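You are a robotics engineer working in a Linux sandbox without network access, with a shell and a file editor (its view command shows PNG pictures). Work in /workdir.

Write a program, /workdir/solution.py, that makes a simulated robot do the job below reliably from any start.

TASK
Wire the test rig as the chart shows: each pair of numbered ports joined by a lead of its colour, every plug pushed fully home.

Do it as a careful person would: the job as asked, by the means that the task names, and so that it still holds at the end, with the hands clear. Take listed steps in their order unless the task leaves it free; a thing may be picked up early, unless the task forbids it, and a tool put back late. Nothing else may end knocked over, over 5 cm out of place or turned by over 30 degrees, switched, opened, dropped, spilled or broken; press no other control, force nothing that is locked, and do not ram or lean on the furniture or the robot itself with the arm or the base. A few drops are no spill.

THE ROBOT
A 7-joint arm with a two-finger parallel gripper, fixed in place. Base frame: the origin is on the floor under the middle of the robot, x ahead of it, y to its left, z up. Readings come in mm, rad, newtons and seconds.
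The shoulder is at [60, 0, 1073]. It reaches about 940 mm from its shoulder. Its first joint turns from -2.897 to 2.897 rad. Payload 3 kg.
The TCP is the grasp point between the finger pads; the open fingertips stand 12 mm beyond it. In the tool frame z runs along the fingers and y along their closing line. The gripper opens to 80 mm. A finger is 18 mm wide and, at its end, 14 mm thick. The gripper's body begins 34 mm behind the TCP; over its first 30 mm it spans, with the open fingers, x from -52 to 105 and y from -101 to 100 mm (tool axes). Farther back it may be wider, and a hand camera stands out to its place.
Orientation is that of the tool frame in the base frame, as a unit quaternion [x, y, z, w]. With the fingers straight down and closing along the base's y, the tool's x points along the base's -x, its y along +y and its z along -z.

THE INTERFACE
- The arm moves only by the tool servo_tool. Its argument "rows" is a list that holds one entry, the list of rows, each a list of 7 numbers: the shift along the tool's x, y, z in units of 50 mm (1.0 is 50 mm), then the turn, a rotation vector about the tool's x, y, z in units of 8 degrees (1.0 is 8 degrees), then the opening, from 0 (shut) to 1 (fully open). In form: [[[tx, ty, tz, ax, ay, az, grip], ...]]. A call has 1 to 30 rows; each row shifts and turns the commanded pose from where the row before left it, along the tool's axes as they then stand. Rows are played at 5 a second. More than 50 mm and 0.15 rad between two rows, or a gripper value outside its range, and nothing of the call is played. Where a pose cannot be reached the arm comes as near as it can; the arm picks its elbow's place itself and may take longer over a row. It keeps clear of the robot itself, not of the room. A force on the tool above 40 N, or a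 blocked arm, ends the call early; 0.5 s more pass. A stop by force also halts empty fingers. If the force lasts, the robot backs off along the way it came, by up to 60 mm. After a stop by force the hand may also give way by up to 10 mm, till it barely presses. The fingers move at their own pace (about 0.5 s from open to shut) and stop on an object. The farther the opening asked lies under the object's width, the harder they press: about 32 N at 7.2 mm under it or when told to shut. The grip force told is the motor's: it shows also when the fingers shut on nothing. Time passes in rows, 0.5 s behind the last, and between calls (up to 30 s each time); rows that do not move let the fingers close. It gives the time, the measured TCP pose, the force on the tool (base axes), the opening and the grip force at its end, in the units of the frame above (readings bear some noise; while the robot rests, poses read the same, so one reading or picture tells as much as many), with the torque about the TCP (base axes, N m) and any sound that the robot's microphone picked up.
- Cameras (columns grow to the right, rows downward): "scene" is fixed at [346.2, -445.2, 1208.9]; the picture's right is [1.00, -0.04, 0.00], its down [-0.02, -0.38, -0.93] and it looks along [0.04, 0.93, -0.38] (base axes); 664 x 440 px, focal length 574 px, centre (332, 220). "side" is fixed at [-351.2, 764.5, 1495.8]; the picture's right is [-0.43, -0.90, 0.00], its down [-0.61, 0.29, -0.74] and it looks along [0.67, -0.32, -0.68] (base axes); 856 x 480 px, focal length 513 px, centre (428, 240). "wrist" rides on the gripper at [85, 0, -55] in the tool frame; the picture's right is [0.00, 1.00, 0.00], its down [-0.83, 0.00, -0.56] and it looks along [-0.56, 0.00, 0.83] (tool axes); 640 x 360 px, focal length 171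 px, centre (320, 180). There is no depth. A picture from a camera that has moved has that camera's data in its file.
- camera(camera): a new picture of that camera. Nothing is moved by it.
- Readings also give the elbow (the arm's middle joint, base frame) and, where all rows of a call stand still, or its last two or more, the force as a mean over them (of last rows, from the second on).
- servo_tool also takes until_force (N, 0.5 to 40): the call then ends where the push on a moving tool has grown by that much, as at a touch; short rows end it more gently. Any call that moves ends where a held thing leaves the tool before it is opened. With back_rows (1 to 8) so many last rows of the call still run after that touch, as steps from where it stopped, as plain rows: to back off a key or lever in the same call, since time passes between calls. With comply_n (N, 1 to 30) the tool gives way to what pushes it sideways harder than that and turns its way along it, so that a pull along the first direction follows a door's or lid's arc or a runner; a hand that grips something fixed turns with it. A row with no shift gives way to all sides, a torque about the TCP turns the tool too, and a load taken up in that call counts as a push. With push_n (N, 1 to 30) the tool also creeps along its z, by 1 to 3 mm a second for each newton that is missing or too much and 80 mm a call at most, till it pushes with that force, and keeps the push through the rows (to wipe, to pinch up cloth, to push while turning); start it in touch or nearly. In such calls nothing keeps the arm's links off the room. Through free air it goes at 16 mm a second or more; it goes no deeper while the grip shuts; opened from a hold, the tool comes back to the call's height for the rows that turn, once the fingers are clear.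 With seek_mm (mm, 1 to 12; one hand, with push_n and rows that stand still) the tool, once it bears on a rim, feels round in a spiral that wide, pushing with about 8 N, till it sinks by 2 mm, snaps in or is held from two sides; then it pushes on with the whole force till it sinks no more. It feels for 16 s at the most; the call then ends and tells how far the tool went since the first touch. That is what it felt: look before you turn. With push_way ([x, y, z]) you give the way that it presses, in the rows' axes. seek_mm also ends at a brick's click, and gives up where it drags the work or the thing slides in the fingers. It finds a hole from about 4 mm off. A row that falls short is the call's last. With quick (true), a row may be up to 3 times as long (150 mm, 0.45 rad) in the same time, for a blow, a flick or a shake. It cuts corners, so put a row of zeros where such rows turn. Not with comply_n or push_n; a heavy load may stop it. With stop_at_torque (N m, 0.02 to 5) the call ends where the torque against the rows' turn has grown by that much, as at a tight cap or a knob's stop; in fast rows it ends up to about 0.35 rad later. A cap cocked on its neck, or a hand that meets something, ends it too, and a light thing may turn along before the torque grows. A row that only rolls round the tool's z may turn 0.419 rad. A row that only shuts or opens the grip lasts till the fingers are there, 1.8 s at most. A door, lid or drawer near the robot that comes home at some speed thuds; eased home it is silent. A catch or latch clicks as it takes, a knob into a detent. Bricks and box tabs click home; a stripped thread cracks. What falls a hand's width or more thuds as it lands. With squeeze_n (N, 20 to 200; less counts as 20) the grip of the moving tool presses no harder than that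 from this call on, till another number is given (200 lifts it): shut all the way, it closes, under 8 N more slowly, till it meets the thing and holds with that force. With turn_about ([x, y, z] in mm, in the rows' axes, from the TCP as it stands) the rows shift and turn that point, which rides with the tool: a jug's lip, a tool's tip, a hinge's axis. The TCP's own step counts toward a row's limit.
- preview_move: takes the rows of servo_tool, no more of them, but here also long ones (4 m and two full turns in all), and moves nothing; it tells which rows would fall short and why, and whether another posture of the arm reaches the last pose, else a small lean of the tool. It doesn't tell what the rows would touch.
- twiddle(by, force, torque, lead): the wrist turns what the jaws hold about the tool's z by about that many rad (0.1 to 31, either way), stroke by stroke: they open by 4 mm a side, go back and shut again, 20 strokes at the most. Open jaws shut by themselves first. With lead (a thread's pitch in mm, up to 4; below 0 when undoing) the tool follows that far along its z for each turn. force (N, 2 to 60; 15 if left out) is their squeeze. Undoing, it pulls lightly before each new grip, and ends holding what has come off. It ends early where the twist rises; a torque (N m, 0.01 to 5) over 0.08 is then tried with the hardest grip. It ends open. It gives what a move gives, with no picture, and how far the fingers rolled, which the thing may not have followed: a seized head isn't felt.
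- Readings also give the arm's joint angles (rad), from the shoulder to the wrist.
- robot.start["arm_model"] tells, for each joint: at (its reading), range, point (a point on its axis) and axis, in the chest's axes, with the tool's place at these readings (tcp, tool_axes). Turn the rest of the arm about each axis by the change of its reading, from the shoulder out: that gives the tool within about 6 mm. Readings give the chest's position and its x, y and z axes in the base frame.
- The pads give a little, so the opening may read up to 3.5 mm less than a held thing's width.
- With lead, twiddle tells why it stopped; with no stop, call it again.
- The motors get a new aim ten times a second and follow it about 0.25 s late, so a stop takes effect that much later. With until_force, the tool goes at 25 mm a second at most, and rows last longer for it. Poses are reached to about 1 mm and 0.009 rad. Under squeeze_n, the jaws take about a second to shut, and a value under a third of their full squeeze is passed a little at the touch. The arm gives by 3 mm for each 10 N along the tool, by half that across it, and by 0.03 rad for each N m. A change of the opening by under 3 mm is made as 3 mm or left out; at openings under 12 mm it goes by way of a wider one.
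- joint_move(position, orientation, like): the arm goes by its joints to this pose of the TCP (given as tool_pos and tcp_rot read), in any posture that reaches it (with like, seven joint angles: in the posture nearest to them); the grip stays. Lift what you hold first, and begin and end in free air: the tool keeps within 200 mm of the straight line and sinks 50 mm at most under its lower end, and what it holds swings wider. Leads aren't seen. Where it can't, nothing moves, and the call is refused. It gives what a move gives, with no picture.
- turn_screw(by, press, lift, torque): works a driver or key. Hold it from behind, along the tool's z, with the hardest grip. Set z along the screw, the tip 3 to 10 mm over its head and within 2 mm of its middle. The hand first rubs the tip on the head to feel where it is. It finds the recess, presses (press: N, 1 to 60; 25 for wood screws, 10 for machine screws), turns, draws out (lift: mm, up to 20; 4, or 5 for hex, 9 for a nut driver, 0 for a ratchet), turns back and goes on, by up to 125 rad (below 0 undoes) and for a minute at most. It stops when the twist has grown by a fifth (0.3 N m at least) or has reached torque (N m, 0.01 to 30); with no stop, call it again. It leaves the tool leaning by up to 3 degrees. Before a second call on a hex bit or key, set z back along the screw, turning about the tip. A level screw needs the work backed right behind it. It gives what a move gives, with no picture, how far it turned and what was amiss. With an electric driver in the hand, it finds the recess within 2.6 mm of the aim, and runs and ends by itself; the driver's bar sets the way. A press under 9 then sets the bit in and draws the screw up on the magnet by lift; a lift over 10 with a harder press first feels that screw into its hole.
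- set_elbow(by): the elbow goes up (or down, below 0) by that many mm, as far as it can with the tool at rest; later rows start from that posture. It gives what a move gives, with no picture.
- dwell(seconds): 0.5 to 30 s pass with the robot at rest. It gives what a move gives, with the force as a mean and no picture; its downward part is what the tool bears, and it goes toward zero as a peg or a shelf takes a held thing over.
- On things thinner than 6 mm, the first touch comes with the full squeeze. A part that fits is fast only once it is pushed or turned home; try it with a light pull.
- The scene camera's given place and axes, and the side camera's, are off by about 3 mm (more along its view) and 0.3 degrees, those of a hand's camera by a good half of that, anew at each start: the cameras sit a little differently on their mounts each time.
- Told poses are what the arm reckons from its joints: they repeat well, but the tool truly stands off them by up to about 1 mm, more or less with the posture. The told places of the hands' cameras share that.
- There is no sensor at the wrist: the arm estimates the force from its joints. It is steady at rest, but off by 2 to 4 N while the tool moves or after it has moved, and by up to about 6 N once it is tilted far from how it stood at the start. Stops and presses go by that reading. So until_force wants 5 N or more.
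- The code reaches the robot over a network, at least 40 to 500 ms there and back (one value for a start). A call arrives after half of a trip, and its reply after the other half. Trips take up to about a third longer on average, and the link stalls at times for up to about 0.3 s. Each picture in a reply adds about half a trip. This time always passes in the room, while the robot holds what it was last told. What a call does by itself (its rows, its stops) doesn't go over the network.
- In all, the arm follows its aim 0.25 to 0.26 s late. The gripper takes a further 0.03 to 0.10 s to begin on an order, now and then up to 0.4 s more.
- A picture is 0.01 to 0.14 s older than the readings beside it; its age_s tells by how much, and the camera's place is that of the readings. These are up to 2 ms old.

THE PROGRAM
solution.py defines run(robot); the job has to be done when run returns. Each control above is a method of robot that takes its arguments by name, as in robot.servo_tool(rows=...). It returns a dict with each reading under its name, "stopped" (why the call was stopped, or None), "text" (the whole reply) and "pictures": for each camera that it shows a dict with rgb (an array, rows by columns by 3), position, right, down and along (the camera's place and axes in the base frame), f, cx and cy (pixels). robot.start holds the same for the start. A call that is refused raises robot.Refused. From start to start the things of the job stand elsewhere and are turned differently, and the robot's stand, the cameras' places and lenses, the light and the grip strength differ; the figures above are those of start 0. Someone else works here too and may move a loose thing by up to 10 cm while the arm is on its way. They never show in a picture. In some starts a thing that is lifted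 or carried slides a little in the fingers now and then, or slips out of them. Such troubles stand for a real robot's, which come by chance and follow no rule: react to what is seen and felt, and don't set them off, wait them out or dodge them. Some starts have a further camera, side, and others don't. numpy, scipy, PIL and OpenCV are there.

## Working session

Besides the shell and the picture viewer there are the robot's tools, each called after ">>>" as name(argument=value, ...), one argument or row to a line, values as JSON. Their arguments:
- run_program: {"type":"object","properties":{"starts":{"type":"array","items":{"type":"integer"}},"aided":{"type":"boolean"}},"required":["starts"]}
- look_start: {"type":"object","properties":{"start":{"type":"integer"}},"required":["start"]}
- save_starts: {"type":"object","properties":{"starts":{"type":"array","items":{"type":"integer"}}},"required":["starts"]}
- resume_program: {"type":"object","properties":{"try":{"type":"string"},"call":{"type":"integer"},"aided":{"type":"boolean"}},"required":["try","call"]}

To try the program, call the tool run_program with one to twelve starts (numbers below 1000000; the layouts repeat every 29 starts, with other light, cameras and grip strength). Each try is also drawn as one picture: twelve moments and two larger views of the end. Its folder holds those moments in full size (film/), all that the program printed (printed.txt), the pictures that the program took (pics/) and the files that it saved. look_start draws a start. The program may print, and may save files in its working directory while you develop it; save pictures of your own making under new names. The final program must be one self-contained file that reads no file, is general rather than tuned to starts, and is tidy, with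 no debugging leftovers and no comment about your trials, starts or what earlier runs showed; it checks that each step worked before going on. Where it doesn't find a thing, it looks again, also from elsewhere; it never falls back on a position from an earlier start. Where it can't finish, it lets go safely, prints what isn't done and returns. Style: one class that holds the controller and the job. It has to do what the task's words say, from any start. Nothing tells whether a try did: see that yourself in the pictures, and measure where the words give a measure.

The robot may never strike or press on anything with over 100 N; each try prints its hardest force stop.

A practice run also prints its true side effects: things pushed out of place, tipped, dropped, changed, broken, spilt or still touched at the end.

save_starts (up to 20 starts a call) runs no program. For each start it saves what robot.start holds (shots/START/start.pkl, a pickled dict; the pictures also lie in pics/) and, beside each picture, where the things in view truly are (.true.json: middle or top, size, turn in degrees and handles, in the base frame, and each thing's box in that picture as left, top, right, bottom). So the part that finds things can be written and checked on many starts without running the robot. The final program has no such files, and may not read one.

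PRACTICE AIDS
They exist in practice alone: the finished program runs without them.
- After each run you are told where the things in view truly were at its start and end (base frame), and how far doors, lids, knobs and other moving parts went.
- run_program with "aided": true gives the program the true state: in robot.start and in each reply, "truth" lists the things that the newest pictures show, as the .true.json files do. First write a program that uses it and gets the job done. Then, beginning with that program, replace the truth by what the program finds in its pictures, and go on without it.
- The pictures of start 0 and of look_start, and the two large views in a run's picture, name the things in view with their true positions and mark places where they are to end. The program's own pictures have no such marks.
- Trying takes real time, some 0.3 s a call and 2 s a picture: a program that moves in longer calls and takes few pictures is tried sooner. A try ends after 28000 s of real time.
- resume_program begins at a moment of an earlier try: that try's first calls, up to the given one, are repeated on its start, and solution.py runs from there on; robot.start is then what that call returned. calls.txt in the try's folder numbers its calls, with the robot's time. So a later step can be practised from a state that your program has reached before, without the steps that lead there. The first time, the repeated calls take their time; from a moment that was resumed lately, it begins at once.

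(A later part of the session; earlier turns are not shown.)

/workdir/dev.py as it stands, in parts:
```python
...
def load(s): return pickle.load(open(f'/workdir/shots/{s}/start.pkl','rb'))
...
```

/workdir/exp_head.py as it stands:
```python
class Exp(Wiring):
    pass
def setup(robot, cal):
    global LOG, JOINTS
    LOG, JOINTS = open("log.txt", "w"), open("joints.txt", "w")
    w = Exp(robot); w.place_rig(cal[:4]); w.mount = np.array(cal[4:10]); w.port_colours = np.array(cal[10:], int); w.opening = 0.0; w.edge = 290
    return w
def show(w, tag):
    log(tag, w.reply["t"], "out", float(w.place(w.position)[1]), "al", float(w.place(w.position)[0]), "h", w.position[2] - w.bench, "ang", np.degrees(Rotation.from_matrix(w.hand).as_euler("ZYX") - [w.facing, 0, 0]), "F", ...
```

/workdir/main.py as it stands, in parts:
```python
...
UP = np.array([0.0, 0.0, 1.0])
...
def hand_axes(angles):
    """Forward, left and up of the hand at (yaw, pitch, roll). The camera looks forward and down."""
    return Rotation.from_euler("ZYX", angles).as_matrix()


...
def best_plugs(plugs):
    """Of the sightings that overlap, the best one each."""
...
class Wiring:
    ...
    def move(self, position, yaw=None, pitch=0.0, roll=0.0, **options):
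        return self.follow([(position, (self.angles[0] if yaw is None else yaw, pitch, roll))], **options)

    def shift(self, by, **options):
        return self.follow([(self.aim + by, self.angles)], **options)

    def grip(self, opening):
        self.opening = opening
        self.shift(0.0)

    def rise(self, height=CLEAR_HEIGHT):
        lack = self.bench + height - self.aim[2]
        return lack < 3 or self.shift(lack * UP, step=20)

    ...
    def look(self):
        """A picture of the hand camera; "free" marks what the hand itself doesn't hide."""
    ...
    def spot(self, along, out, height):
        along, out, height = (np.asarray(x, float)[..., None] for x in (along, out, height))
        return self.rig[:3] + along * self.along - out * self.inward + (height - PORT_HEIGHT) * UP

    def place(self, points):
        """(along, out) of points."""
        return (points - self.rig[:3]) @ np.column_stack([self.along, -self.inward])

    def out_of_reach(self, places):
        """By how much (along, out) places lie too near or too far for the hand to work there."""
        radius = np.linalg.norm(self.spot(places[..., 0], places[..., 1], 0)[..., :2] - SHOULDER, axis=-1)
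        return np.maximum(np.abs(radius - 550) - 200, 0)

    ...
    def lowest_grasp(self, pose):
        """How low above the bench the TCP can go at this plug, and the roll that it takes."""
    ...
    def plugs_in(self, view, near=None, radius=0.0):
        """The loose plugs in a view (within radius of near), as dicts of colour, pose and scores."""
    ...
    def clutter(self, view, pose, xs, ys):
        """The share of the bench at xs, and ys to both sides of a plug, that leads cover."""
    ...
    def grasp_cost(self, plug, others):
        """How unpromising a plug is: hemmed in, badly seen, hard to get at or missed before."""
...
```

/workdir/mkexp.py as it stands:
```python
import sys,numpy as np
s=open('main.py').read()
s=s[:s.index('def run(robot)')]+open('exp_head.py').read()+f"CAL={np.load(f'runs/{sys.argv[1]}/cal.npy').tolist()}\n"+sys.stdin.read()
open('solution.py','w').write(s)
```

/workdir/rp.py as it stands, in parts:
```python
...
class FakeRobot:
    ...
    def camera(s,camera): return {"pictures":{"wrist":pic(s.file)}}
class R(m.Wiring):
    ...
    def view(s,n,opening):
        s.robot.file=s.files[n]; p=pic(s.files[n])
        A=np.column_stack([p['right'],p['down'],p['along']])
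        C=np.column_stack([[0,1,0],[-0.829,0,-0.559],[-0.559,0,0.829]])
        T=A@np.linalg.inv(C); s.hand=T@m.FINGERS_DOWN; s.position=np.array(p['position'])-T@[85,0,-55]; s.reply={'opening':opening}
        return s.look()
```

View /workdir/v/a.png

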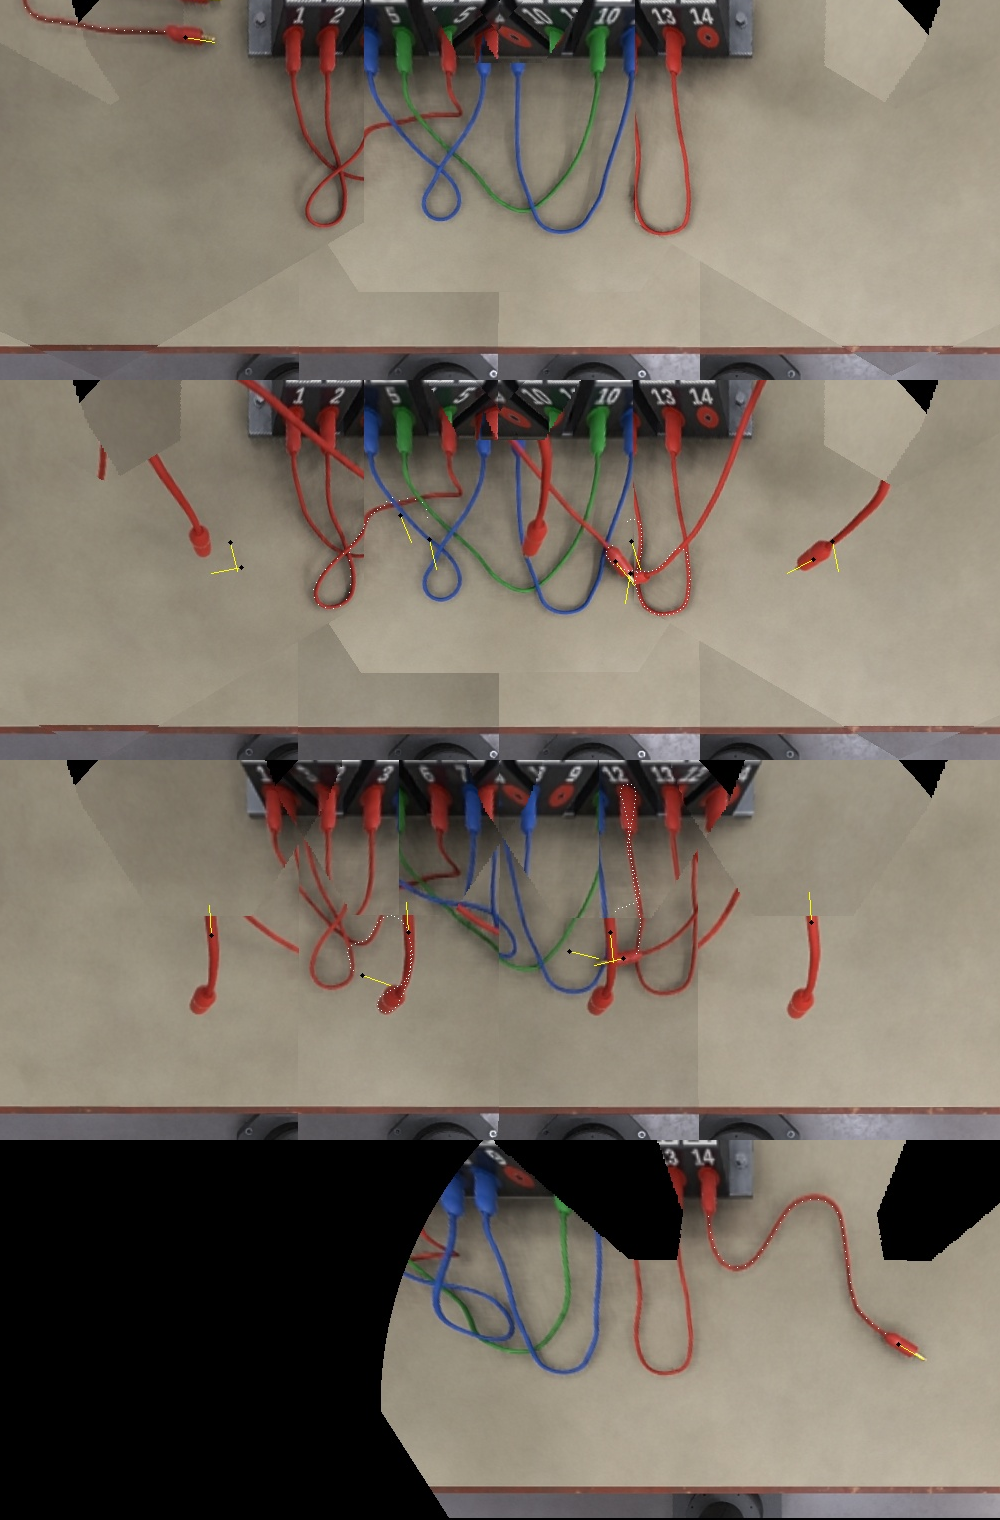

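```bash
cd /workdir && awk '$1>786 && $1<870' runs/016_start1000/joints.txt | cut -c1-200; ls runs/016_start1000/pics | grep png | grep wrist | sed -n '110,124p' | tr '\n' ' '
```

```text
788.1 [540.0, -233.0, 873.0] [-0.04, 0.34, -0.41, 2.2, 0.22, 0.74, -0.06] 0.0 [-0.6, -0.4, 0.2] None []
796.0 [673.0, 459.0, 813.0] [0.53, 1.04, 0.18, 1.13, -0.18, 0.99, -0.85] 22.1 [0.0, 1.1, -1.6] None []
797.6 [672.0, 460.0, 772.0] [0.54, 1.12, 0.17, 1.09, -0.19, 0.95, -0.85] 22.1 [-1.4, 0.3, -1.2] None []
799.6 [673.0, 459.0, 752.0] [0.54, 1.16, 0.17, 1.06, -0.19, 0.93, -0.85] 21.8 [-2.1, -1.2, -0.3] stopped in row 5: the force on the tool changed by as much as was asked; the commanded pose now lies on
801.3 [673.0, 461.0, 753.0] [0.54, 1.16, 0.17, 1.06, -0.19, 0.94, -0.85] 22.1 [-2.3, -1.1, -0.9] None []
802.4 [673.0, 460.0, 753.0] [0.54, 1.16, 0.17, 1.06, -0.19, 0.94, -0.85] 2.7 [-2.4, -1.5, -0.7] None []
811.2 [592.0, 418.0, 934.0] [0.46, 0.55, 0.24, 1.68, -0.15, 0.94, -0.82] 2.7 [-1.2, -0.2, -2.1] None []
812.4 [593.0, 419.0, 935.0] [0.64, 0.54, 0.03, 1.67, -0.02, 0.94, -0.9] 2.7 [-0.1, 0.7, -3.1] None []
821.1 [512.0, 377.0, 1115.0] [0.64, 0.1, 0.06, 1.83, -0.0, 1.21, -0.87] 2.7 [-0.6, -0.1, -1.1] None []
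824.4 [533.0, 478.0, 1115.0] [0.79, 0.37, 0.0, 1.46, 0.0, 1.32, 0.78] 2.7 [-0.4, -0.2, -0.3] None []
826.6 [493.0, 557.0, 990.0] [0.92, 0.56, -0.0, 1.48, 0.0, 1.1, 0.91] 2.7 [-2.7, -2.2, 0.0] None []
830.9 [493.0, 396.0, 784.0] [0.76, 0.59, -0.02, 2.06, 0.02, 0.49, 0.73] 2.7 [-2.1, 0.4, 0.1] None []
832.8 [493.0, 396.0, 755.0] [0.76, 0.66, -0.02, 2.04, 0.02, 0.45, 0.73] 2.7 [-0.5, -0.2, 0.0] None []
833.9 [493.0, 396.0, 755.0] [0.76, 0.66, -0.02, 2.04, 0.02, 0.45, 0.73] 17.7 [-0.6, -0.2, -0.3] None []
835.2 [492.0, 396.0, 813.0] [0.76, 0.52, -0.02, 2.08, 0.02, 0.55, 0.73] 17.7 [-2.2, -0.3, -0.8] None []
836.1 [493.0, 396.0, 813.0] [0.76, 0.52, -0.02, 2.08, 0.02, 0.55, 0.73] 17.7 [-2.2, -0.7, -0.4] None []
837.6 [493.0, 396.0, 890.0] [0.76, 0.36, -0.02, 2.08, 0.01, 0.7, 0.74] 17.7 [-2.4, 0.8, -2.7] None []
839.0 [472.0, 378.0, 908.0] [0.65, 0.36, 0.04, 1.99, 0.2, 1.03, 0.56] 0.0 [-2.5, 0.0, -1.3] None []
841.2 [473.0, 178.0, 907.0] [0.45, 0.12, -0.08, 2.35, 0.14, 0.96, 0.26] 0.0 [0.2, -0.1, 0.3] None []
843.5 [473.0, -22.0, 907.0] [0.22, 0.03, -0.27, 2.46, -0.0, 0.95, -0.05] 0.0 [-2.0, -0.5, -1.2] None []
845.9 [473.0, -222.0, 907.0] [0.07, 0.18, -0.52, 2.3, -0.05, 0.96, -0.42] 0.0 [-2.4, 0.4, -0.9] None []
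847.8 [473.0, -222.0, 907.0] [-0.52, 0.16, 0.08, 2.29, -0.18, 0.97, -0.33] 0.0 [-1.2, -0.1, -1.3] None []
852.5 [541.0, -233.0, 872.0] [-0.5, 0.31, 0.04, 2.2, -0.0, 0.73, 0.09] 0.0 [-1.0, -0.2, -2.4] None []
855.1 [552.0, 78.0, 872.0] [-0.14, 0.24, 0.29, 2.34, -0.09, 0.68, 0.21] 0.0 [-1.2, -1.5, -1.1] None []
858.1 [541.0, 388.0, 873.0] [0.24, 0.56, 0.47, 1.86, -0.3, 0.89, 0.32] 0.0 [-1.2, 0.1, -2.8] None []
466_wrist.png 485_wrist.png 488_wrist.png 490_wrist.png 493_wrist.png 495_wrist.png 497_wrist.png 499_wrist.png 501_wrist.png 510_wrist.png 514_wrist.png 516_wrist.png 519_wrist.png 521_wrist.png 523_wrist.png 
```

```bash
cd /workdir && python -c "
import cv2,numpy as np,glob
f=sorted(glob.glob('runs/016_start1000/pics/*_wrist.png'))
ims=[cv2.imread(f[i]) for i in (110,111,113,116,117,118)]
cv2.imwrite('v/a.png',np.vstack([np.hstack(ims[i:i+2]) for i in (0,2,4)]))"
```

```text
(no output)
```

View /workdir/v/a.png

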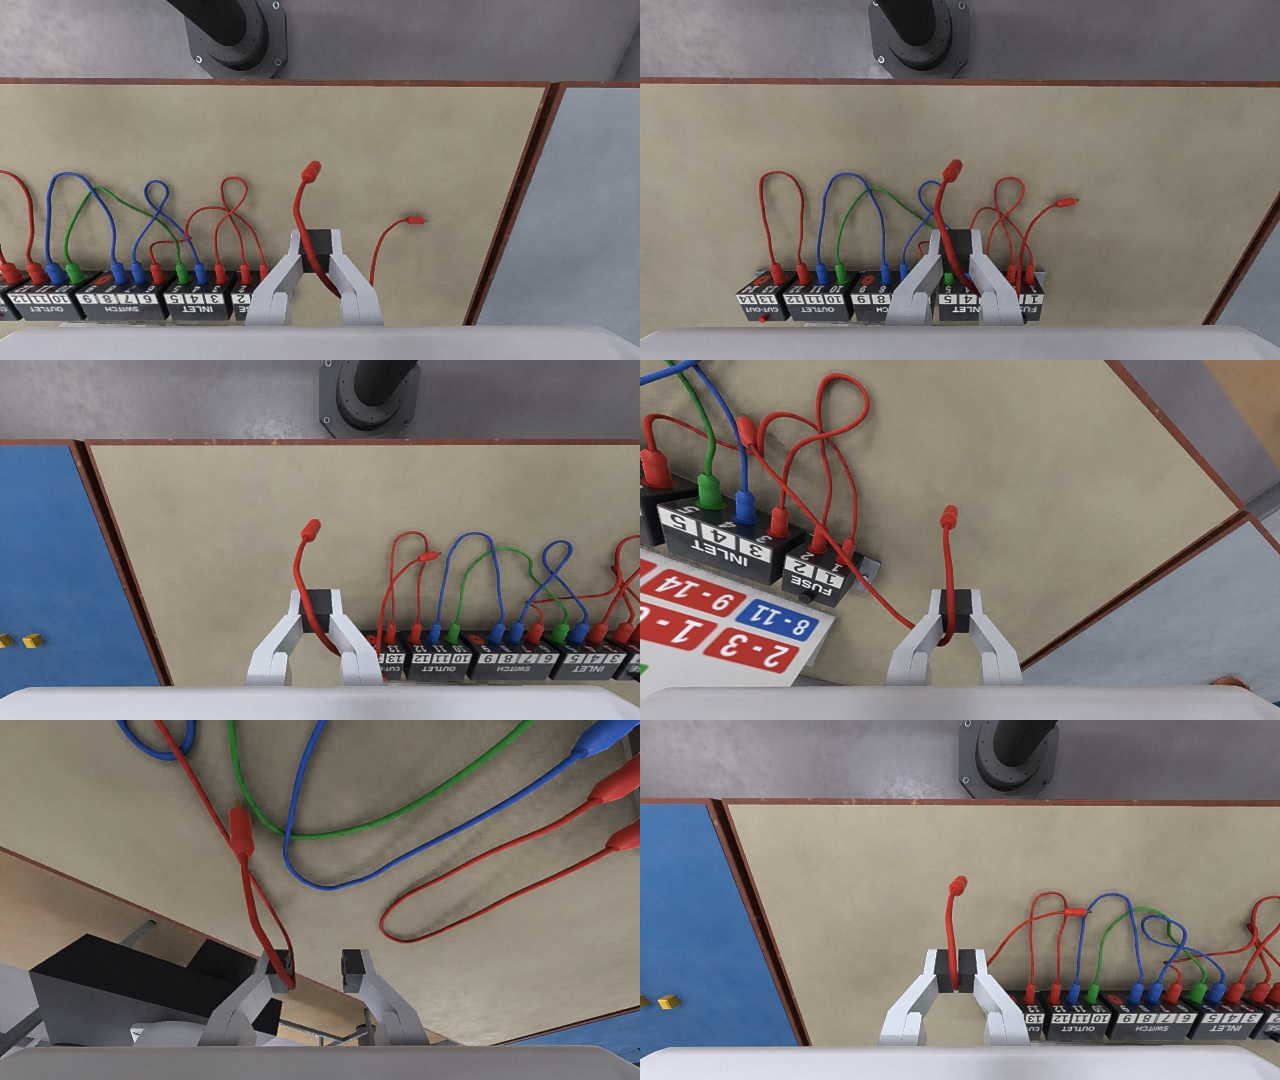

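```bash
cd /workdir && grep -n " 82[0-9]\.\| 83[0-9]\." runs/016_start1000/calls.txt; python mkexp.py 016_start1000 <<'EOF'
def run(robot):
    w = setup(robot, CAL)
    w.look(); show(w, "start")
    w.move(w.spot(*w.place(w.aim), 45)); w.look(); show(w, "45")
    w.shift(-28 * UP, step=5, until_force=6); w.look(); show(w, "17")
    w.grip(18.0); w.look(); show(w, "open")
    w.rise(45); w.look()
    w.rise(); w.look()
    w.rise(150); w.look()
    robot.camera(camera="scene")
EOF
```

```text
426:426 821.1 s servo_tool
427:427 824.4 s servo_tool
428:428 826.6 s servo_tool
429:429 830.9 s servo_tool
430:430 832.8 s servo_tool
431:431 833.9 s servo_tool
432:432 835.2 s servo_tool
433:433 836.1 s servo_tool
434:434 837.6 s servo_tool
435:435 839.0 s servo_tool
436:436 839.2 s camera
```

>>> resume_program(
  try="016_start1000",
  call=428,
)

```text
start 1000: the program ran to its end; ended at 838 s after 14 calls; force stops 1, the hardest at 40 N; side effects: none; picture: runs/017_start1000/film.png
truly, at the start (base frame, mm): red lead middle [505.0, 327.0, 744.0]; red plug middle [510.0, 223.0, 746.0], turned -3.0 degrees; red plug middle [547.0, 235.0, 746.0], turned 17.0 degrees; red lead middle [478.0, -183.0, 745.0]; red plug middle [408.0, -104.0, 746.0], turned 112.0 degrees; red plug middle [448.0, -90.0, 746.0], turned 168.0 degrees; blue lead middle [470.0, 327.0, 743.0]; blue plug middle [430.0, 238.0, 746.0], turned 170.0 degrees; blue plug middle [467.0, 221.0, 746.0], turned 15.0 degrees; green lead middle [459.0, -36.0, 743.0]; green plug middle [499.0, 48.0, 746.0], turned 119.0 degrees; green plug middle [538.0, 34.0, 746.0], turned 19.0 degrees; blue lead middle [628.0, -197.0, 743.0]; blue plug middle [574.0, -111.0, 746.0], turned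 117.0 degrees; blue plug middle [613.0, -94.0, 746.0], turned 104.0 degrees; red lead middle [699.0, 482.0, 743.0]
truly, at the end (base frame, mm): red lead middle [566.0, 204.0, 755.0]; red plug middle [634.0, 123.0, 766.0], turned 75.0 degrees; red plug middle [634.0, 293.0, 766.0], turned 103.0 degrees; red lead middle [540.0, 246.0, 755.0]; red plug middle [634.0, 223.0, 766.0], turned -89.0 degrees; red plug middle [634.0, 263.0, 766.0], turned -112.0 degrees; blue lead middle [545.0, 139.0, 753.0]; blue plug middle [633.0, 192.0, 766.0], turned -57.0 degrees; blue plug middle [633.0, 93.0, 766.0], turned 146.0 degrees; green lead middle [546.0, 69.0, 752.0]; green plug middle [634.0, -7.0, 766.0], turned -90.0 degrees; green plug middle [634.0, 163.0, 766.0], turned -76.0 degrees; blue lead middle [536.0, 16.0, 753.0]; blue plug middle [633.0, 63.0, 766.0], turned 81.0 degrees; blue plug middle [634.0, -37.0, 766.0], turned 97.0 degrees; red lead middle [521.0, 615.0, 761.0]
```

```bash
cd /workdir && cat runs/017_start1000/log.txt | cut -c1-200; ls runs/017_start1000/pics | grep png | tail -12; python -c "
import cv2,numpy as np,glob
f=sorted(glob.glob('runs/017_start1000/pics/*_wrist.png'))[-7:]
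ims=[cv2.imread(x) for x in f]+[cv2.resize(cv2.imread(sorted(glob.glob('runs/017_start1000/pics/*_scene.png'))[-1]),(640,360))]
cv2.imwrite('v/a.png',np.vstack([np.hstack(ims[i:i+2]) for i in (0,2,4,6)]))"
```

```text
start 826.6 out 149.93 al -479.41 h 249.96 ang [-0.15, -0.11, 0.0] F [-2.7, -2.21, 0.01] 2.7  []
45 829.0 out 150.13 al -478.61 h 44.96 ang [-0.15, 0.0, 0.0] F [0.4, 0.9, 1.2] 2.7  []
17 831.2 out 150.63 al -478.51 h 16.66 ang [-0.15, 0.0, 0.0] F [-1.9, 0.5, -0.1] 2.7  []
open 832.6 out 150.73 al -478.51 h 16.76 ang [-0.15, -0.0, -0.11] F [-1.9, 0.5, 0.0] 17.7  ['mean force: [-1.99, 0.56, -0.01]']
479_wrist.png
481_wrist.png
483_wrist.png
485_wrist.png
487_wrist.png
489_wrist.png
491_wrist.png
492_scene.png
```

View /workdir/v/a.png

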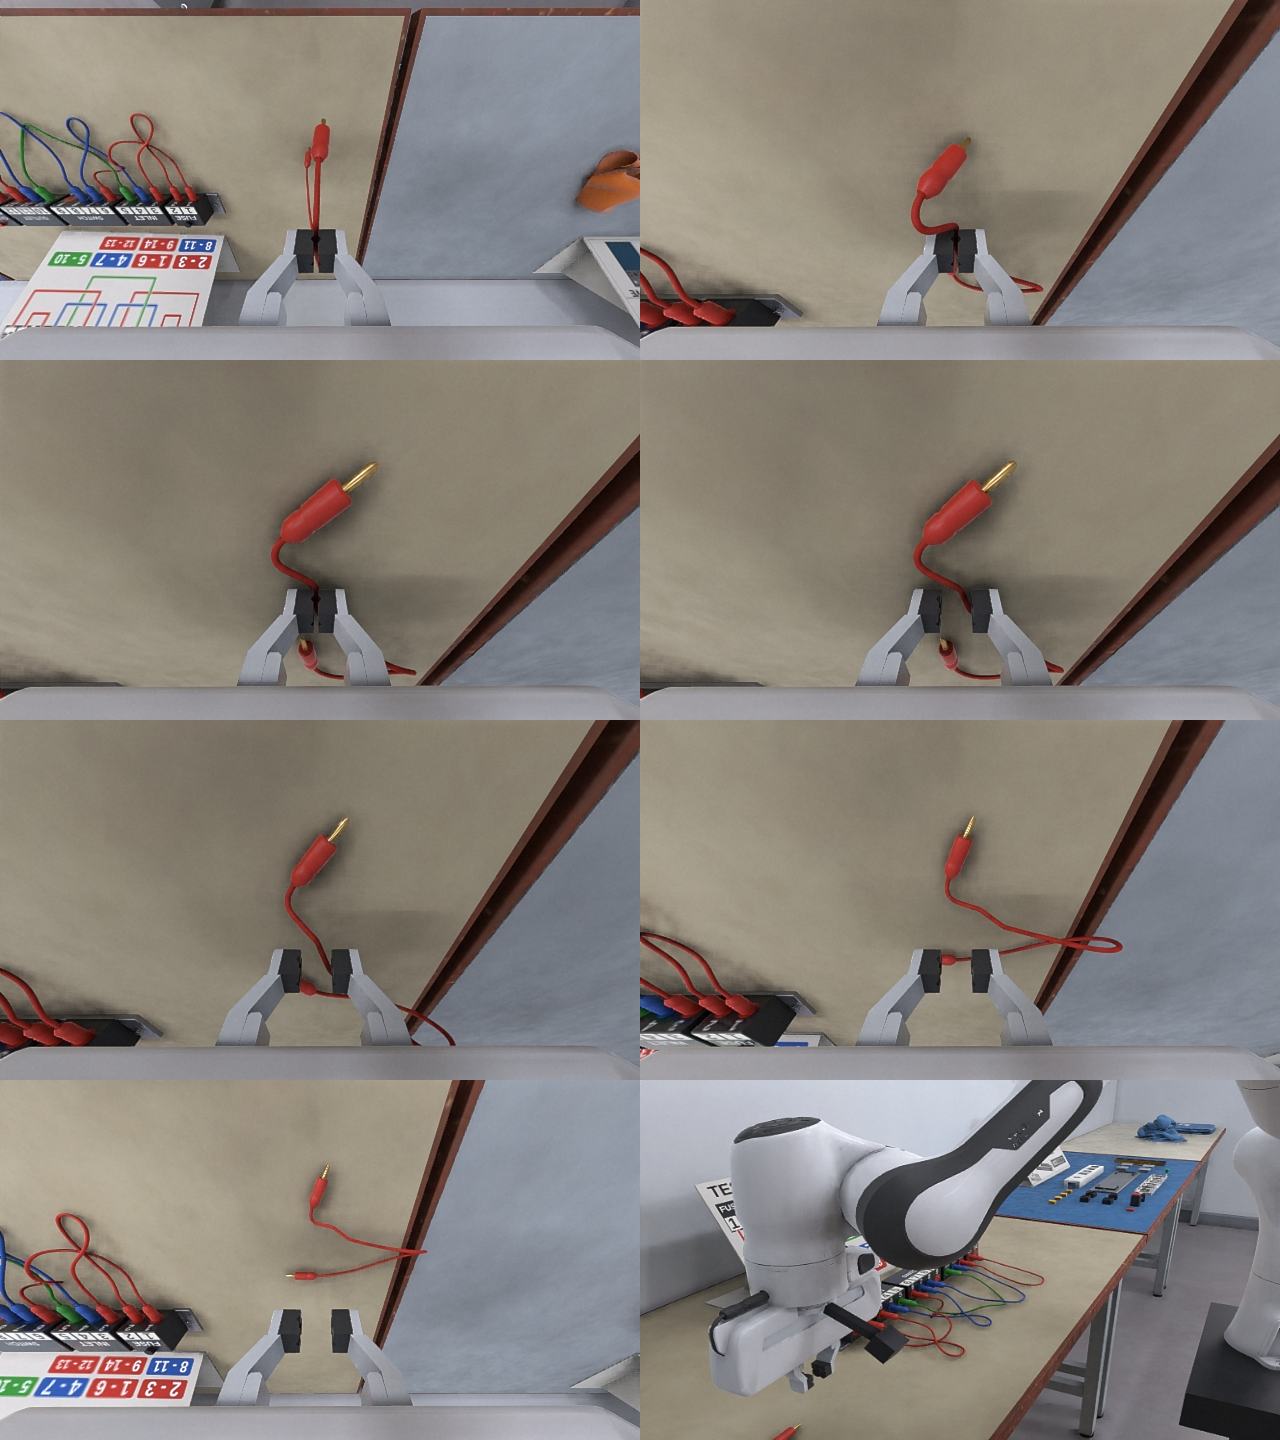

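```bash
cd /workdir && python mkexp.py 016_start1000 <<'EOF'
def run(robot):
    w = setup(robot, CAL)
    w.look(); show(w, "start")
    w.shift(-28 * UP, step=5, until_force=6); w.look(); show(w, "17")
    w.grip(18.0); w.look(); show(w, "open")
    w.rise(45); w.look()
    w.rise(); w.look()
    w.rise(150); w.look()
    w.grip(80.0); w.look()
    w.move(w.aim, None, 0.0, 0.0); w.rise(300); w.look()
EOF
```

```text
(no output)
```

>>> resume_program(
  try="016_start1000",
  call=429,
)

```text
start 1000: the program ran to its end; ended at 845 s after 16 calls; force stops 0; side effects: rig red lead is still touched; picture: runs/018_start1000/film.png
truly, at the start (base frame, mm): red lead middle [505.0, 327.0, 744.0]; red plug middle [510.0, 223.0, 746.0], turned -3.0 degrees; red plug middle [547.0, 235.0, 746.0], turned 17.0 degrees; red lead middle [478.0, -183.0, 745.0]; red plug middle [408.0, -104.0, 746.0], turned 112.0 degrees; red plug middle [448.0, -90.0, 746.0], turned 168.0 degrees; blue lead middle [470.0, 327.0, 743.0]; blue plug middle [430.0, 238.0, 746.0], turned 170.0 degrees; blue plug middle [467.0, 221.0, 746.0], turned 15.0 degrees; green lead middle [459.0, -36.0, 743.0]; green plug middle [499.0, 48.0, 746.0], turned 119.0 degrees; green plug middle [538.0, 34.0, 746.0], turned 19.0 degrees; blue lead middle [628.0, -197.0, 743.0]; blue plug middle [574.0, -111.0, 746.0], turned 117.0 degrees; blue plug middle [613.0, -94.0, 746.0], turned 104.0 degrees; red lead middle [699.0, 482.0, 743.0]
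truly, at the end (base frame, mm): red lead middle [566.0, 204.0, 755.0]; red plug middle [634.0, 123.0, 766.0], turned 75.0 degrees; red plug middle [634.0, 293.0, 766.0], turned 103.0 degrees; red lead middle [540.0, 246.0, 755.0]; red plug middle [634.0, 223.0, 766.0], turned -89.0 degrees; red plug middle [634.0, 263.0, 766.0], turned -112.0 degrees; blue lead middle [545.0, 139.0, 753.0]; blue plug middle [633.0, 192.0, 766.0], turned -57.0 degrees; blue plug middle [633.0, 93.0, 766.0], turned 146.0 degrees; green lead middle [546.0, 69.0, 752.0]; green plug middle [634.0, -7.0, 766.0], turned -90.0 degrees; green plug middle [634.0, 163.0, 766.0], turned -76.0 degrees; blue lead middle [536.0, 16.0, 753.0]; blue plug middle [633.0, 63.0, 766.0], turned 81.0 degrees; blue plug middle [634.0, -37.0, 766.0], turned 97.0 degrees; red lead middle [489.0, 372.0, 952.0]
```

```bash
cd /workdir && cat > last.py <<'EOF'
import cv2,numpy as np,glob,sys
d=sorted(glob.glob('runs/*'))[-1] if sys.argv[1]=='-' else 'runs/'+sys.argv[1]
n=int(sys.argv[2])
f=sorted(glob.glob(d+'/pics/*_wrist.png'),key=lambda s:int(s.split('/')[-1].split('_')[0]))[-n:]
ims=[cv2.imread(x)[60:340,110:530] for x in f]
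while len(ims)%4: ims.append(ims[0]*0)
cv2.imwrite('v/a.png',np.vstack([np.hstack(ims[i:i+4]) for i in range(0,len(ims),4)]))
print(d)
EOF
python last.py - 8
```

```text
runs/018_start1000
```

View /workdir/v/a.png

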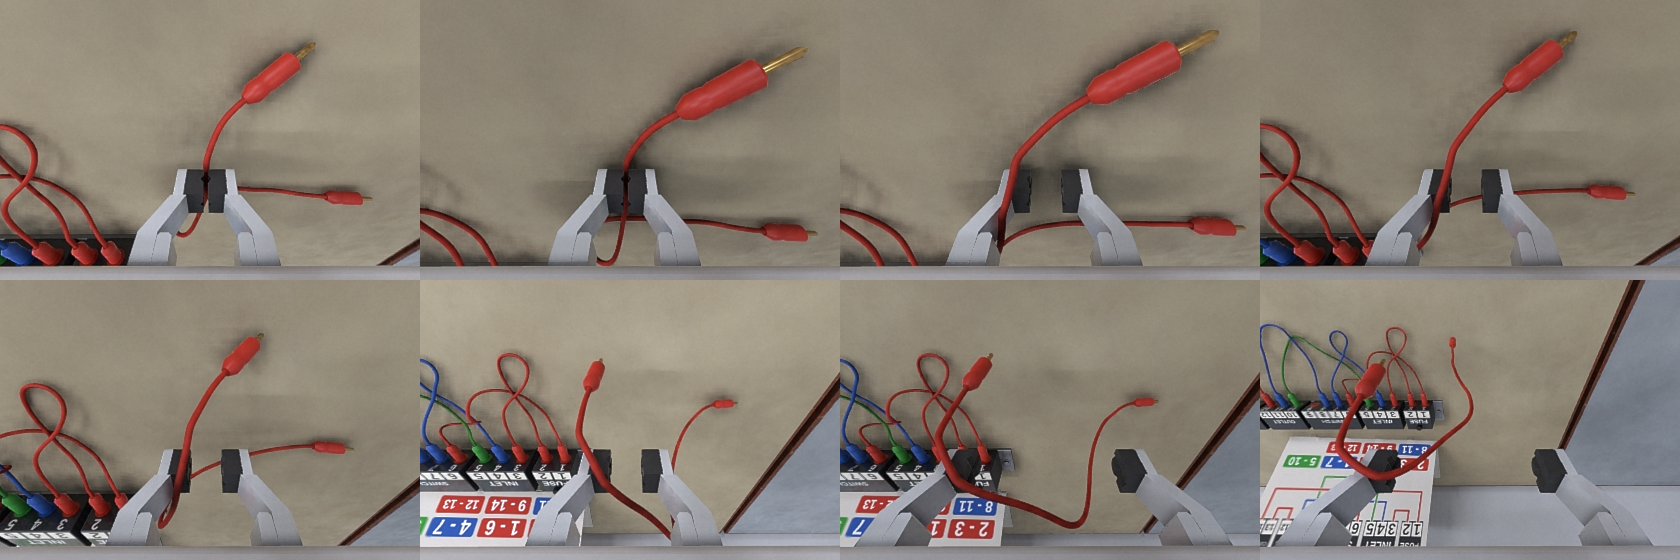

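```bash
cd /workdir && cat rp.py && python mkexp.py 016_start1000 <<'EOF'
def run(robot):
    w = setup(robot, CAL)
    w.shift(-28 * UP, step=5, until_force=6)
    w.grip(18.0)
    w.rise(); w.look()
    w.opening = 80.0
    w.rise(100); w.look()
    for roll in (0.35, 0.7, 0.0, -0.35, -0.7, 0.0):
        w.move(w.aim, None, 0.0, roll); w.look(); show(w, roll)
    w.rise(200); w.look()
EOF
```

```text
from dev import *
import main as m, sys, time, resource
from scipy.spatial.transform import Rotation
class FakeRobot:
    def __init__(s): s.file=None
    def camera(s,camera): return {"pictures":{"wrist":pic(s.file)}}
class R(m.Wiring):
    def __init__(s,run):
        s.files=wr(run); c=np.load(f'/workdir/runs/{run}/cal.npy'); s.place_rig(c[:4]); s.mount=c[4:10]; s.port_colours=c[10:].astype(int)
        s.plugged=set(); s.looks=0; s.mishaps=[]; s.edge=287; s.robot=FakeRobot(); s.loose=[]
    def view(s,n,opening):
        s.robot.file=s.files[n]; p=pic(s.files[n])
        A=np.column_stack([p['right'],p['down'],p['along']])
        C=np.column_stack([[0,1,0],[-0.829,0,-0.559],[-0.559,0,0.829]])
        T=A@np.linalg.inv(C); s.hand=T@m.FINGERS_DOWN; s.position=np.array(p['position'])-T@[85,0,-55]; s.reply={'opening':opening}
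        return s.look()
```

>>> resume_program(
  try="016_start1000",
  call=429,
)

```text
start 1000: the program ran to its end; ended at 851 s after 20 calls; force stops 0; side effects: rig red lead is still touched; picture: runs/019_start1000/film.png
truly, at the start (base frame, mm): red lead middle [505.0, 327.0, 744.0]; red plug middle [510.0, 223.0, 746.0], turned -3.0 degrees; red plug middle [547.0, 235.0, 746.0], turned 17.0 degrees; red lead middle [478.0, -183.0, 745.0]; red plug middle [408.0, -104.0, 746.0], turned 112.0 degrees; red plug middle [448.0, -90.0, 746.0], turned 168.0 degrees; blue lead middle [470.0, 327.0, 743.0]; blue plug middle [430.0, 238.0, 746.0], turned 170.0 degrees; blue plug middle [467.0, 221.0, 746.0], turned 15.0 degrees; green lead middle [459.0, -36.0, 743.0]; green plug middle [499.0, 48.0, 746.0], turned 119.0 degrees; green plug middle [538.0, 34.0, 746.0], turned 19.0 degrees; blue lead middle [628.0, -197.0, 743.0]; blue plug middle [574.0, -111.0, 746.0], turned 117.0 degrees; blue plug middle [613.0, -94.0, 746.0], turned 104.0 degrees; red lead middle [699.0, 482.0, 743.0]
truly, at the end (base frame, mm): red lead middle [566.0, 204.0, 755.0]; red plug middle [634.0, 123.0, 766.0], turned 75.0 degrees; red plug middle [634.0, 293.0, 766.0], turned 103.0 degrees; red lead middle [540.0, 246.0, 755.0]; red plug middle [634.0, 223.0, 766.0], turned -89.0 degrees; red plug middle [634.0, 263.0, 766.0], turned -112.0 degrees; blue lead middle [545.0, 139.0, 753.0]; blue plug middle [633.0, 192.0, 766.0], turned -57.0 degrees; blue plug middle [633.0, 93.0, 766.0], turned 146.0 degrees; green lead middle [546.0, 69.0, 752.0]; green plug middle [634.0, -7.0, 766.0], turned -90.0 degrees; green plug middle [634.0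, 163.0, 766.0], turned -76.0 degrees; blue lead middle [536.0, 16.0, 753.0]; blue plug middle [633.0, 63.0, 766.0], turned 81.0 degrees; blue plug middle [634.0, -37.0, 766.0], turned 97.0 degrees; red lead middle [520.0, 425.0, 872.0]
```

```bash
cd /workdir && python last.py - 9; cat runs/019_start1000/log.txt | cut -c1-200
```

```text
runs/019_start1000
0.35 838.4 out 150.33 al -318.91 h 100.26 ang [0.1, 0.09, 20.04] F [-1.9, -1.22, -1.58] 79.9  []
0.7 840.2 out 150.13 al -318.51 h 100.16 ang [-0.18, -0.07, 40.13] F [-2.4, -1.5, 0.09] 79.9  []
0.0 842.7 out 150.23 al -318.91 h 100.16 ang [-0.04, -0.11, 0.11] F [0.1, -0.2, -1.3] 79.9  []
-0.35 844.3 out 149.43 al -318.61 h 100.86 ang [-0.26, -0.04, -20.28] F [0.3, 0.9, -2.44] 79.9  []
-0.7 846.0 out 149.83 al -318.41 h 100.86 ang [-0.08, 0.11, -40.24] F [-0.6, 1.37, -0.54] 79.9  []
0.0 848.3 out 149.93 al -318.41 h 100.36 ang [-0.15, 0.0, 0.11] F [-0.3, -1.3, -0.4] 79.9  []
```

View /workdir/v/a.png

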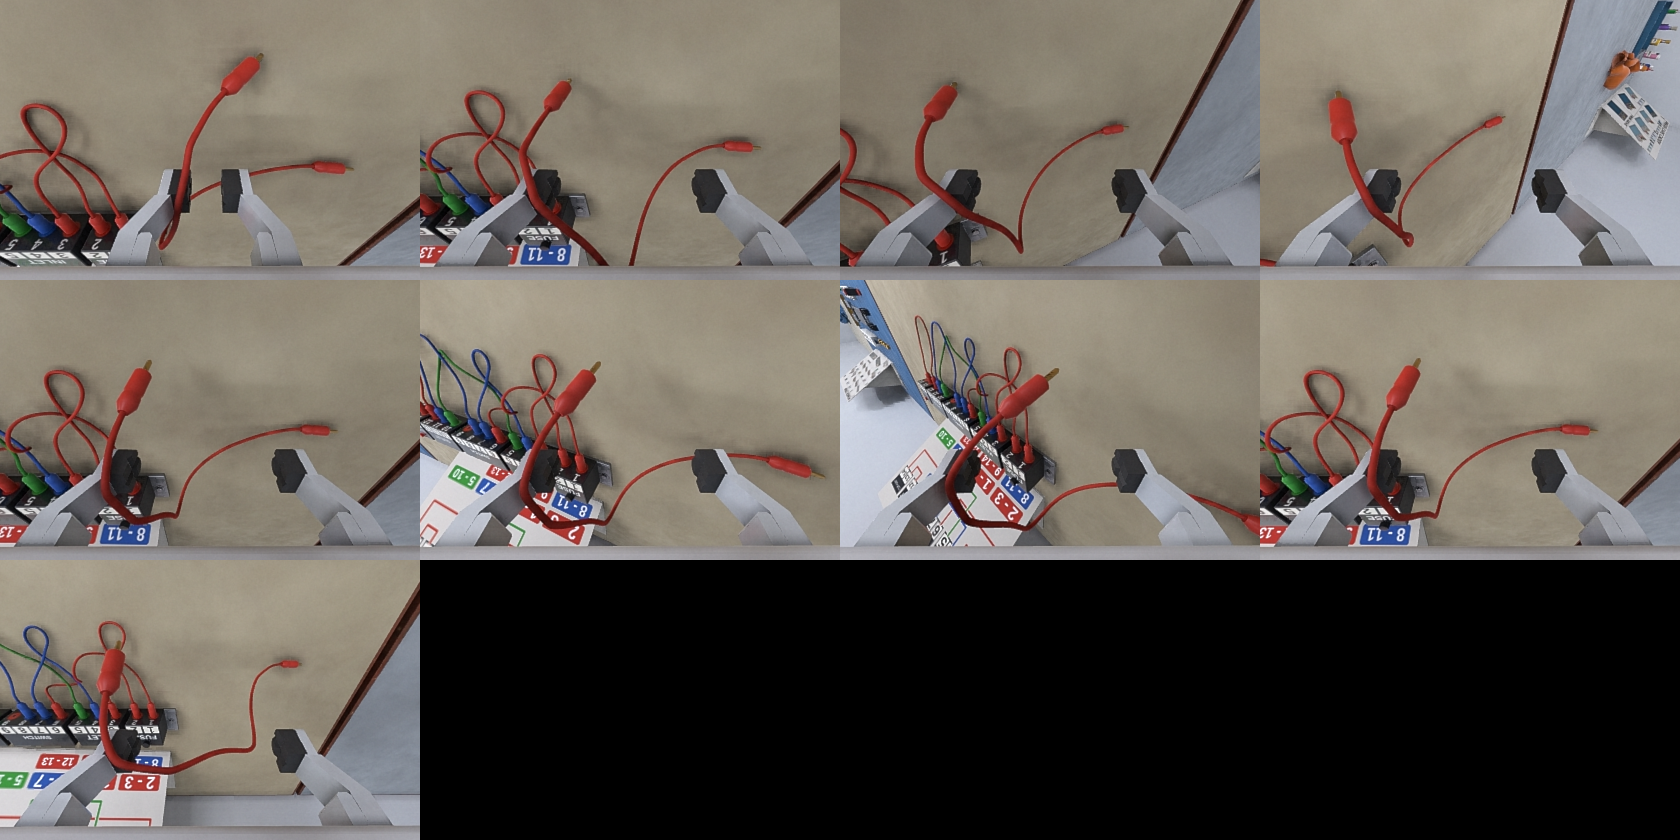

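```bash
cd /workdir && cat > t10.py <<'EOF'
from rp import *
w=R('016_start1000'); w.plugged=set(range(14))-{8,13}
views=[w.view(n,0.0) for n in range(103,110)]
w.edge=287
L=m.best_plugs([p for v in views for p in w.plugs_in(v)])
for p in L:
    v,pose=p['view'],p['pose']
    print(w.place(pose[:3]).round(), round(np.degrees(pose[3]-w.facing)), round(p['score'],2), 'cost',w.grasp_cost(p,L), 'clut',14*w.clutter(v,pose,np.arange(-11,12,2),np.arange(8,27,2)),14*w.clutter(v,pose,np.arange(-55,33,2),np.arange(11,28,2)),'low',w.lowest_grasp(pose),'reach',w.out_of_reach(w.place(pose[:3])))
import cv2
cv2.imwrite('v/a.png',np.hstack([cv2.resize(p['view']['rgb'][...,::-1],None,fx=1.3,fy=1.3) for p in L]))
EOF
python t10.py
python mkexp.py 016_start1000 <<'EOF'
def run(robot):
    w = setup(robot, CAL)
    w.move(w.spot(-320, 150, 80), step=15); w.look()
    w.grip(18.0); w.look()
    w.rise(150); w.look()
EOF
```

```text
[-315.  -23.] 262 1.12 cost 20.00666046142578 clut 0.0 0.006660724 low (np.float64(83.45925316106789), 0.06) reach 0.0
[-309.  -64.] 263 1.13 cost 20.329454147560114 clut 0.0 0.0060333605 low (np.float64(175.93645419875898), 0.06) reach 3.881054446014332
```

View /workdir/v/a.png

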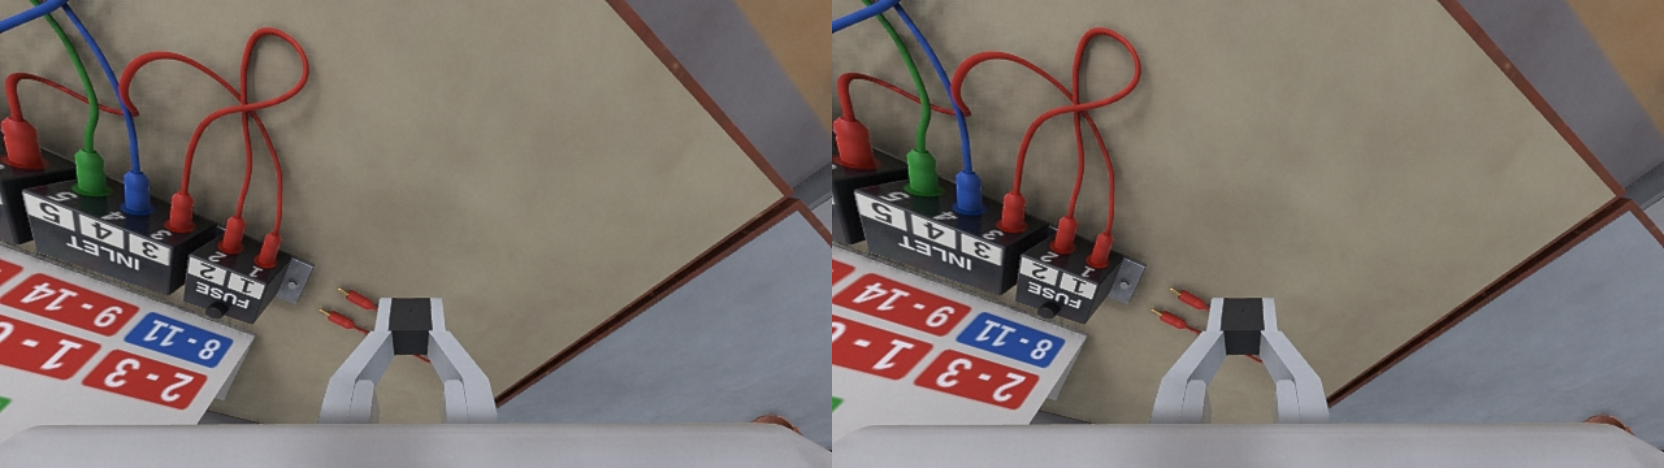

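>>> resume_program(
  try="016_start1000",
  call=428,
)

```text
start 1000: the program ran to its end; ended at 834 s after 6 calls; force stops 0; side effects: none; picture: runs/020_start1000/film.png
truly, at the start (base frame, mm): red lead middle [505.0, 327.0, 744.0]; red plug middle [510.0, 223.0, 746.0], turned -3.0 degrees; red plug middle [547.0, 235.0, 746.0], turned 17.0 degrees; red lead middle [478.0, -183.0, 745.0]; red plug middle [408.0, -104.0, 746.0], turned 112.0 degrees; red plug middle [448.0, -90.0, 746.0], turned 168.0 degrees; blue lead middle [470.0, 327.0, 743.0]; blue plug middle [430.0, 238.0, 746.0], turned 170.0 degrees; blue plug middle [467.0, 221.0, 746.0], turned 15.0 degrees; green lead middle [459.0, -36.0, 743.0]; green plug middle [499.0, 48.0, 746.0], turned 119.0 degrees; green plug middle [538.0, 34.0, 746.0], turned 19.0 degrees; blue lead middle [628.0, -197.0, 743.0]; blue plug middle [574.0, -111.0, 746.0], turned 117.0 degrees; blue plug middle [613.0, -94.0, 746.0], turned 104.0 degrees; red lead middle [699.0, 482.0, 743.0]
truly, at the end (base frame, mm): red lead middle [566.0, 204.0, 755.0]; red plug middle [634.0, 123.0, 766.0], turned 75.0 degrees; red plug middle [634.0, 293.0, 766.0], turned 103.0 degrees; red lead middle [540.0, 246.0, 755.0]; red plug middle [634.0, 223.0, 766.0], turned -89.0 degrees; red plug middle [634.0, 263.0, 766.0], turned -112.0 degrees; blue lead middle [545.0, 139.0, 753.0]; blue plug middle [633.0, 192.0, 766.0], turned -57.0 degrees; blue plug middle [633.0, 93.0, 766.0], turned 146.0 degrees; green lead middle [546.0, 69.0, 752.0]; green plug middle [634.0, -7.0, 766.0], turned -90.0 degrees; green plug middle [634.0, 163.0, 766.0], turned -76.0 degrees; blue lead middle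 [536.0, 16.0, 753.0]; blue plug middle [633.0, 63.0, 766.0], turned 81.0 degrees; blue plug middle [634.0, -37.0, 766.0], turned 97.0 degrees; red lead middle [516.0, 383.0, 745.0]
```

```bash
cd /workdir && python - <<'EOF'
import json,glob
for f in sorted(glob.glob('shots/*/pics/*scene.true.json'))[:3]:
    d=json.load(open(f))
    for t in (d if isinstance(d,list) else d.get('things',d)):
        if 'lead' not in str(t) and 'plug' not in str(t): print(f,str(t)[:260])
EOF
python mkexp.py 016_start1000 <<'EOF'
def run(robot):
    w = setup(robot, CAL)
    w.shift(-28 * UP, step=5, until_force=6)
    w.grip(18.0)
    w.rise(); w.look()
    w.opening = 80.0
    w.rise(100); w.look()
    w.move(np.r_[w.aim[:2], w.bench + 20], step=10, until_force=7); w.look()
    w.shift(-45 * hand_axes(w.angles)[:, 1], step=10); w.look()
    w.rise(); w.look()
    w.rise(150); w.look()
EOF
```

```text
(no output)
```

>>> resume_program(
  try="016_start1000",
  call=429,
)

```text
start 1000: the program ran to its end; ended at 847 s after 14 calls; force stops 0; side effects: rig red lead is still touched; picture: runs/021_start1000/film.png
truly, at the start (base frame, mm): red lead middle [505.0, 327.0, 744.0]; red plug middle [510.0, 223.0, 746.0], turned -3.0 degrees; red plug middle [547.0, 235.0, 746.0], turned 17.0 degrees; red lead middle [478.0, -183.0, 745.0]; red plug middle [408.0, -104.0, 746.0], turned 112.0 degrees; red plug middle [448.0, -90.0, 746.0], turned 168.0 degrees; blue lead middle [470.0, 327.0, 743.0]; blue plug middle [430.0, 238.0, 746.0], turned 170.0 degrees; blue plug middle [467.0, 221.0, 746.0], turned 15.0 degrees; green lead middle [459.0, -36.0, 743.0]; green plug middle [499.0, 48.0, 746.0], turned 119.0 degrees; green plug middle [538.0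, 34.0, 746.0], turned 19.0 degrees; blue lead middle [628.0, -197.0, 743.0]; blue plug middle [574.0, -111.0, 746.0], turned 117.0 degrees; blue plug middle [613.0, -94.0, 746.0], turned 104.0 degrees; red lead middle [699.0, 482.0, 743.0]
truly, at the end (base frame, mm): red lead middle [566.0, 204.0, 755.0]; red plug middle [634.0, 123.0, 766.0], turned 75.0 degrees; red plug middle [634.0, 293.0, 766.0], turned 103.0 degrees; red lead middle [540.0, 246.0, 755.0]; red plug middle [634.0, 223.0, 766.0], turned -89.0 degrees; red plug middle [634.0, 263.0, 766.0], turned -112.0 degrees; blue lead middle [545.0, 139.0, 753.0]; blue plug middle [633.0, 192.0, 766.0], turned -57.0 degrees; blue plug middle [633.0, 93.0, 766.0], turned 146.0 degrees; green lead middle [546.0, 69.0, 752.0]; green plug middle [634.0, -7.0, 766.0], turned -90.0 degrees; green plug middle [634.0, 163.0, 766.0], turned -76.0 degrees; blue lead middle [536.0, 16.0, 753.0]; blue plug middle [633.0, 63.0, 766.0], turned 81.0 degrees; blue plug middle [634.0, -37.0, 766.0], turned 97.0 degrees; red lead middle [537.0, 395.0, 835.0]
```

```bash
cd /workdir && python last.py - 6
```

```text
runs/021_start1000
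```

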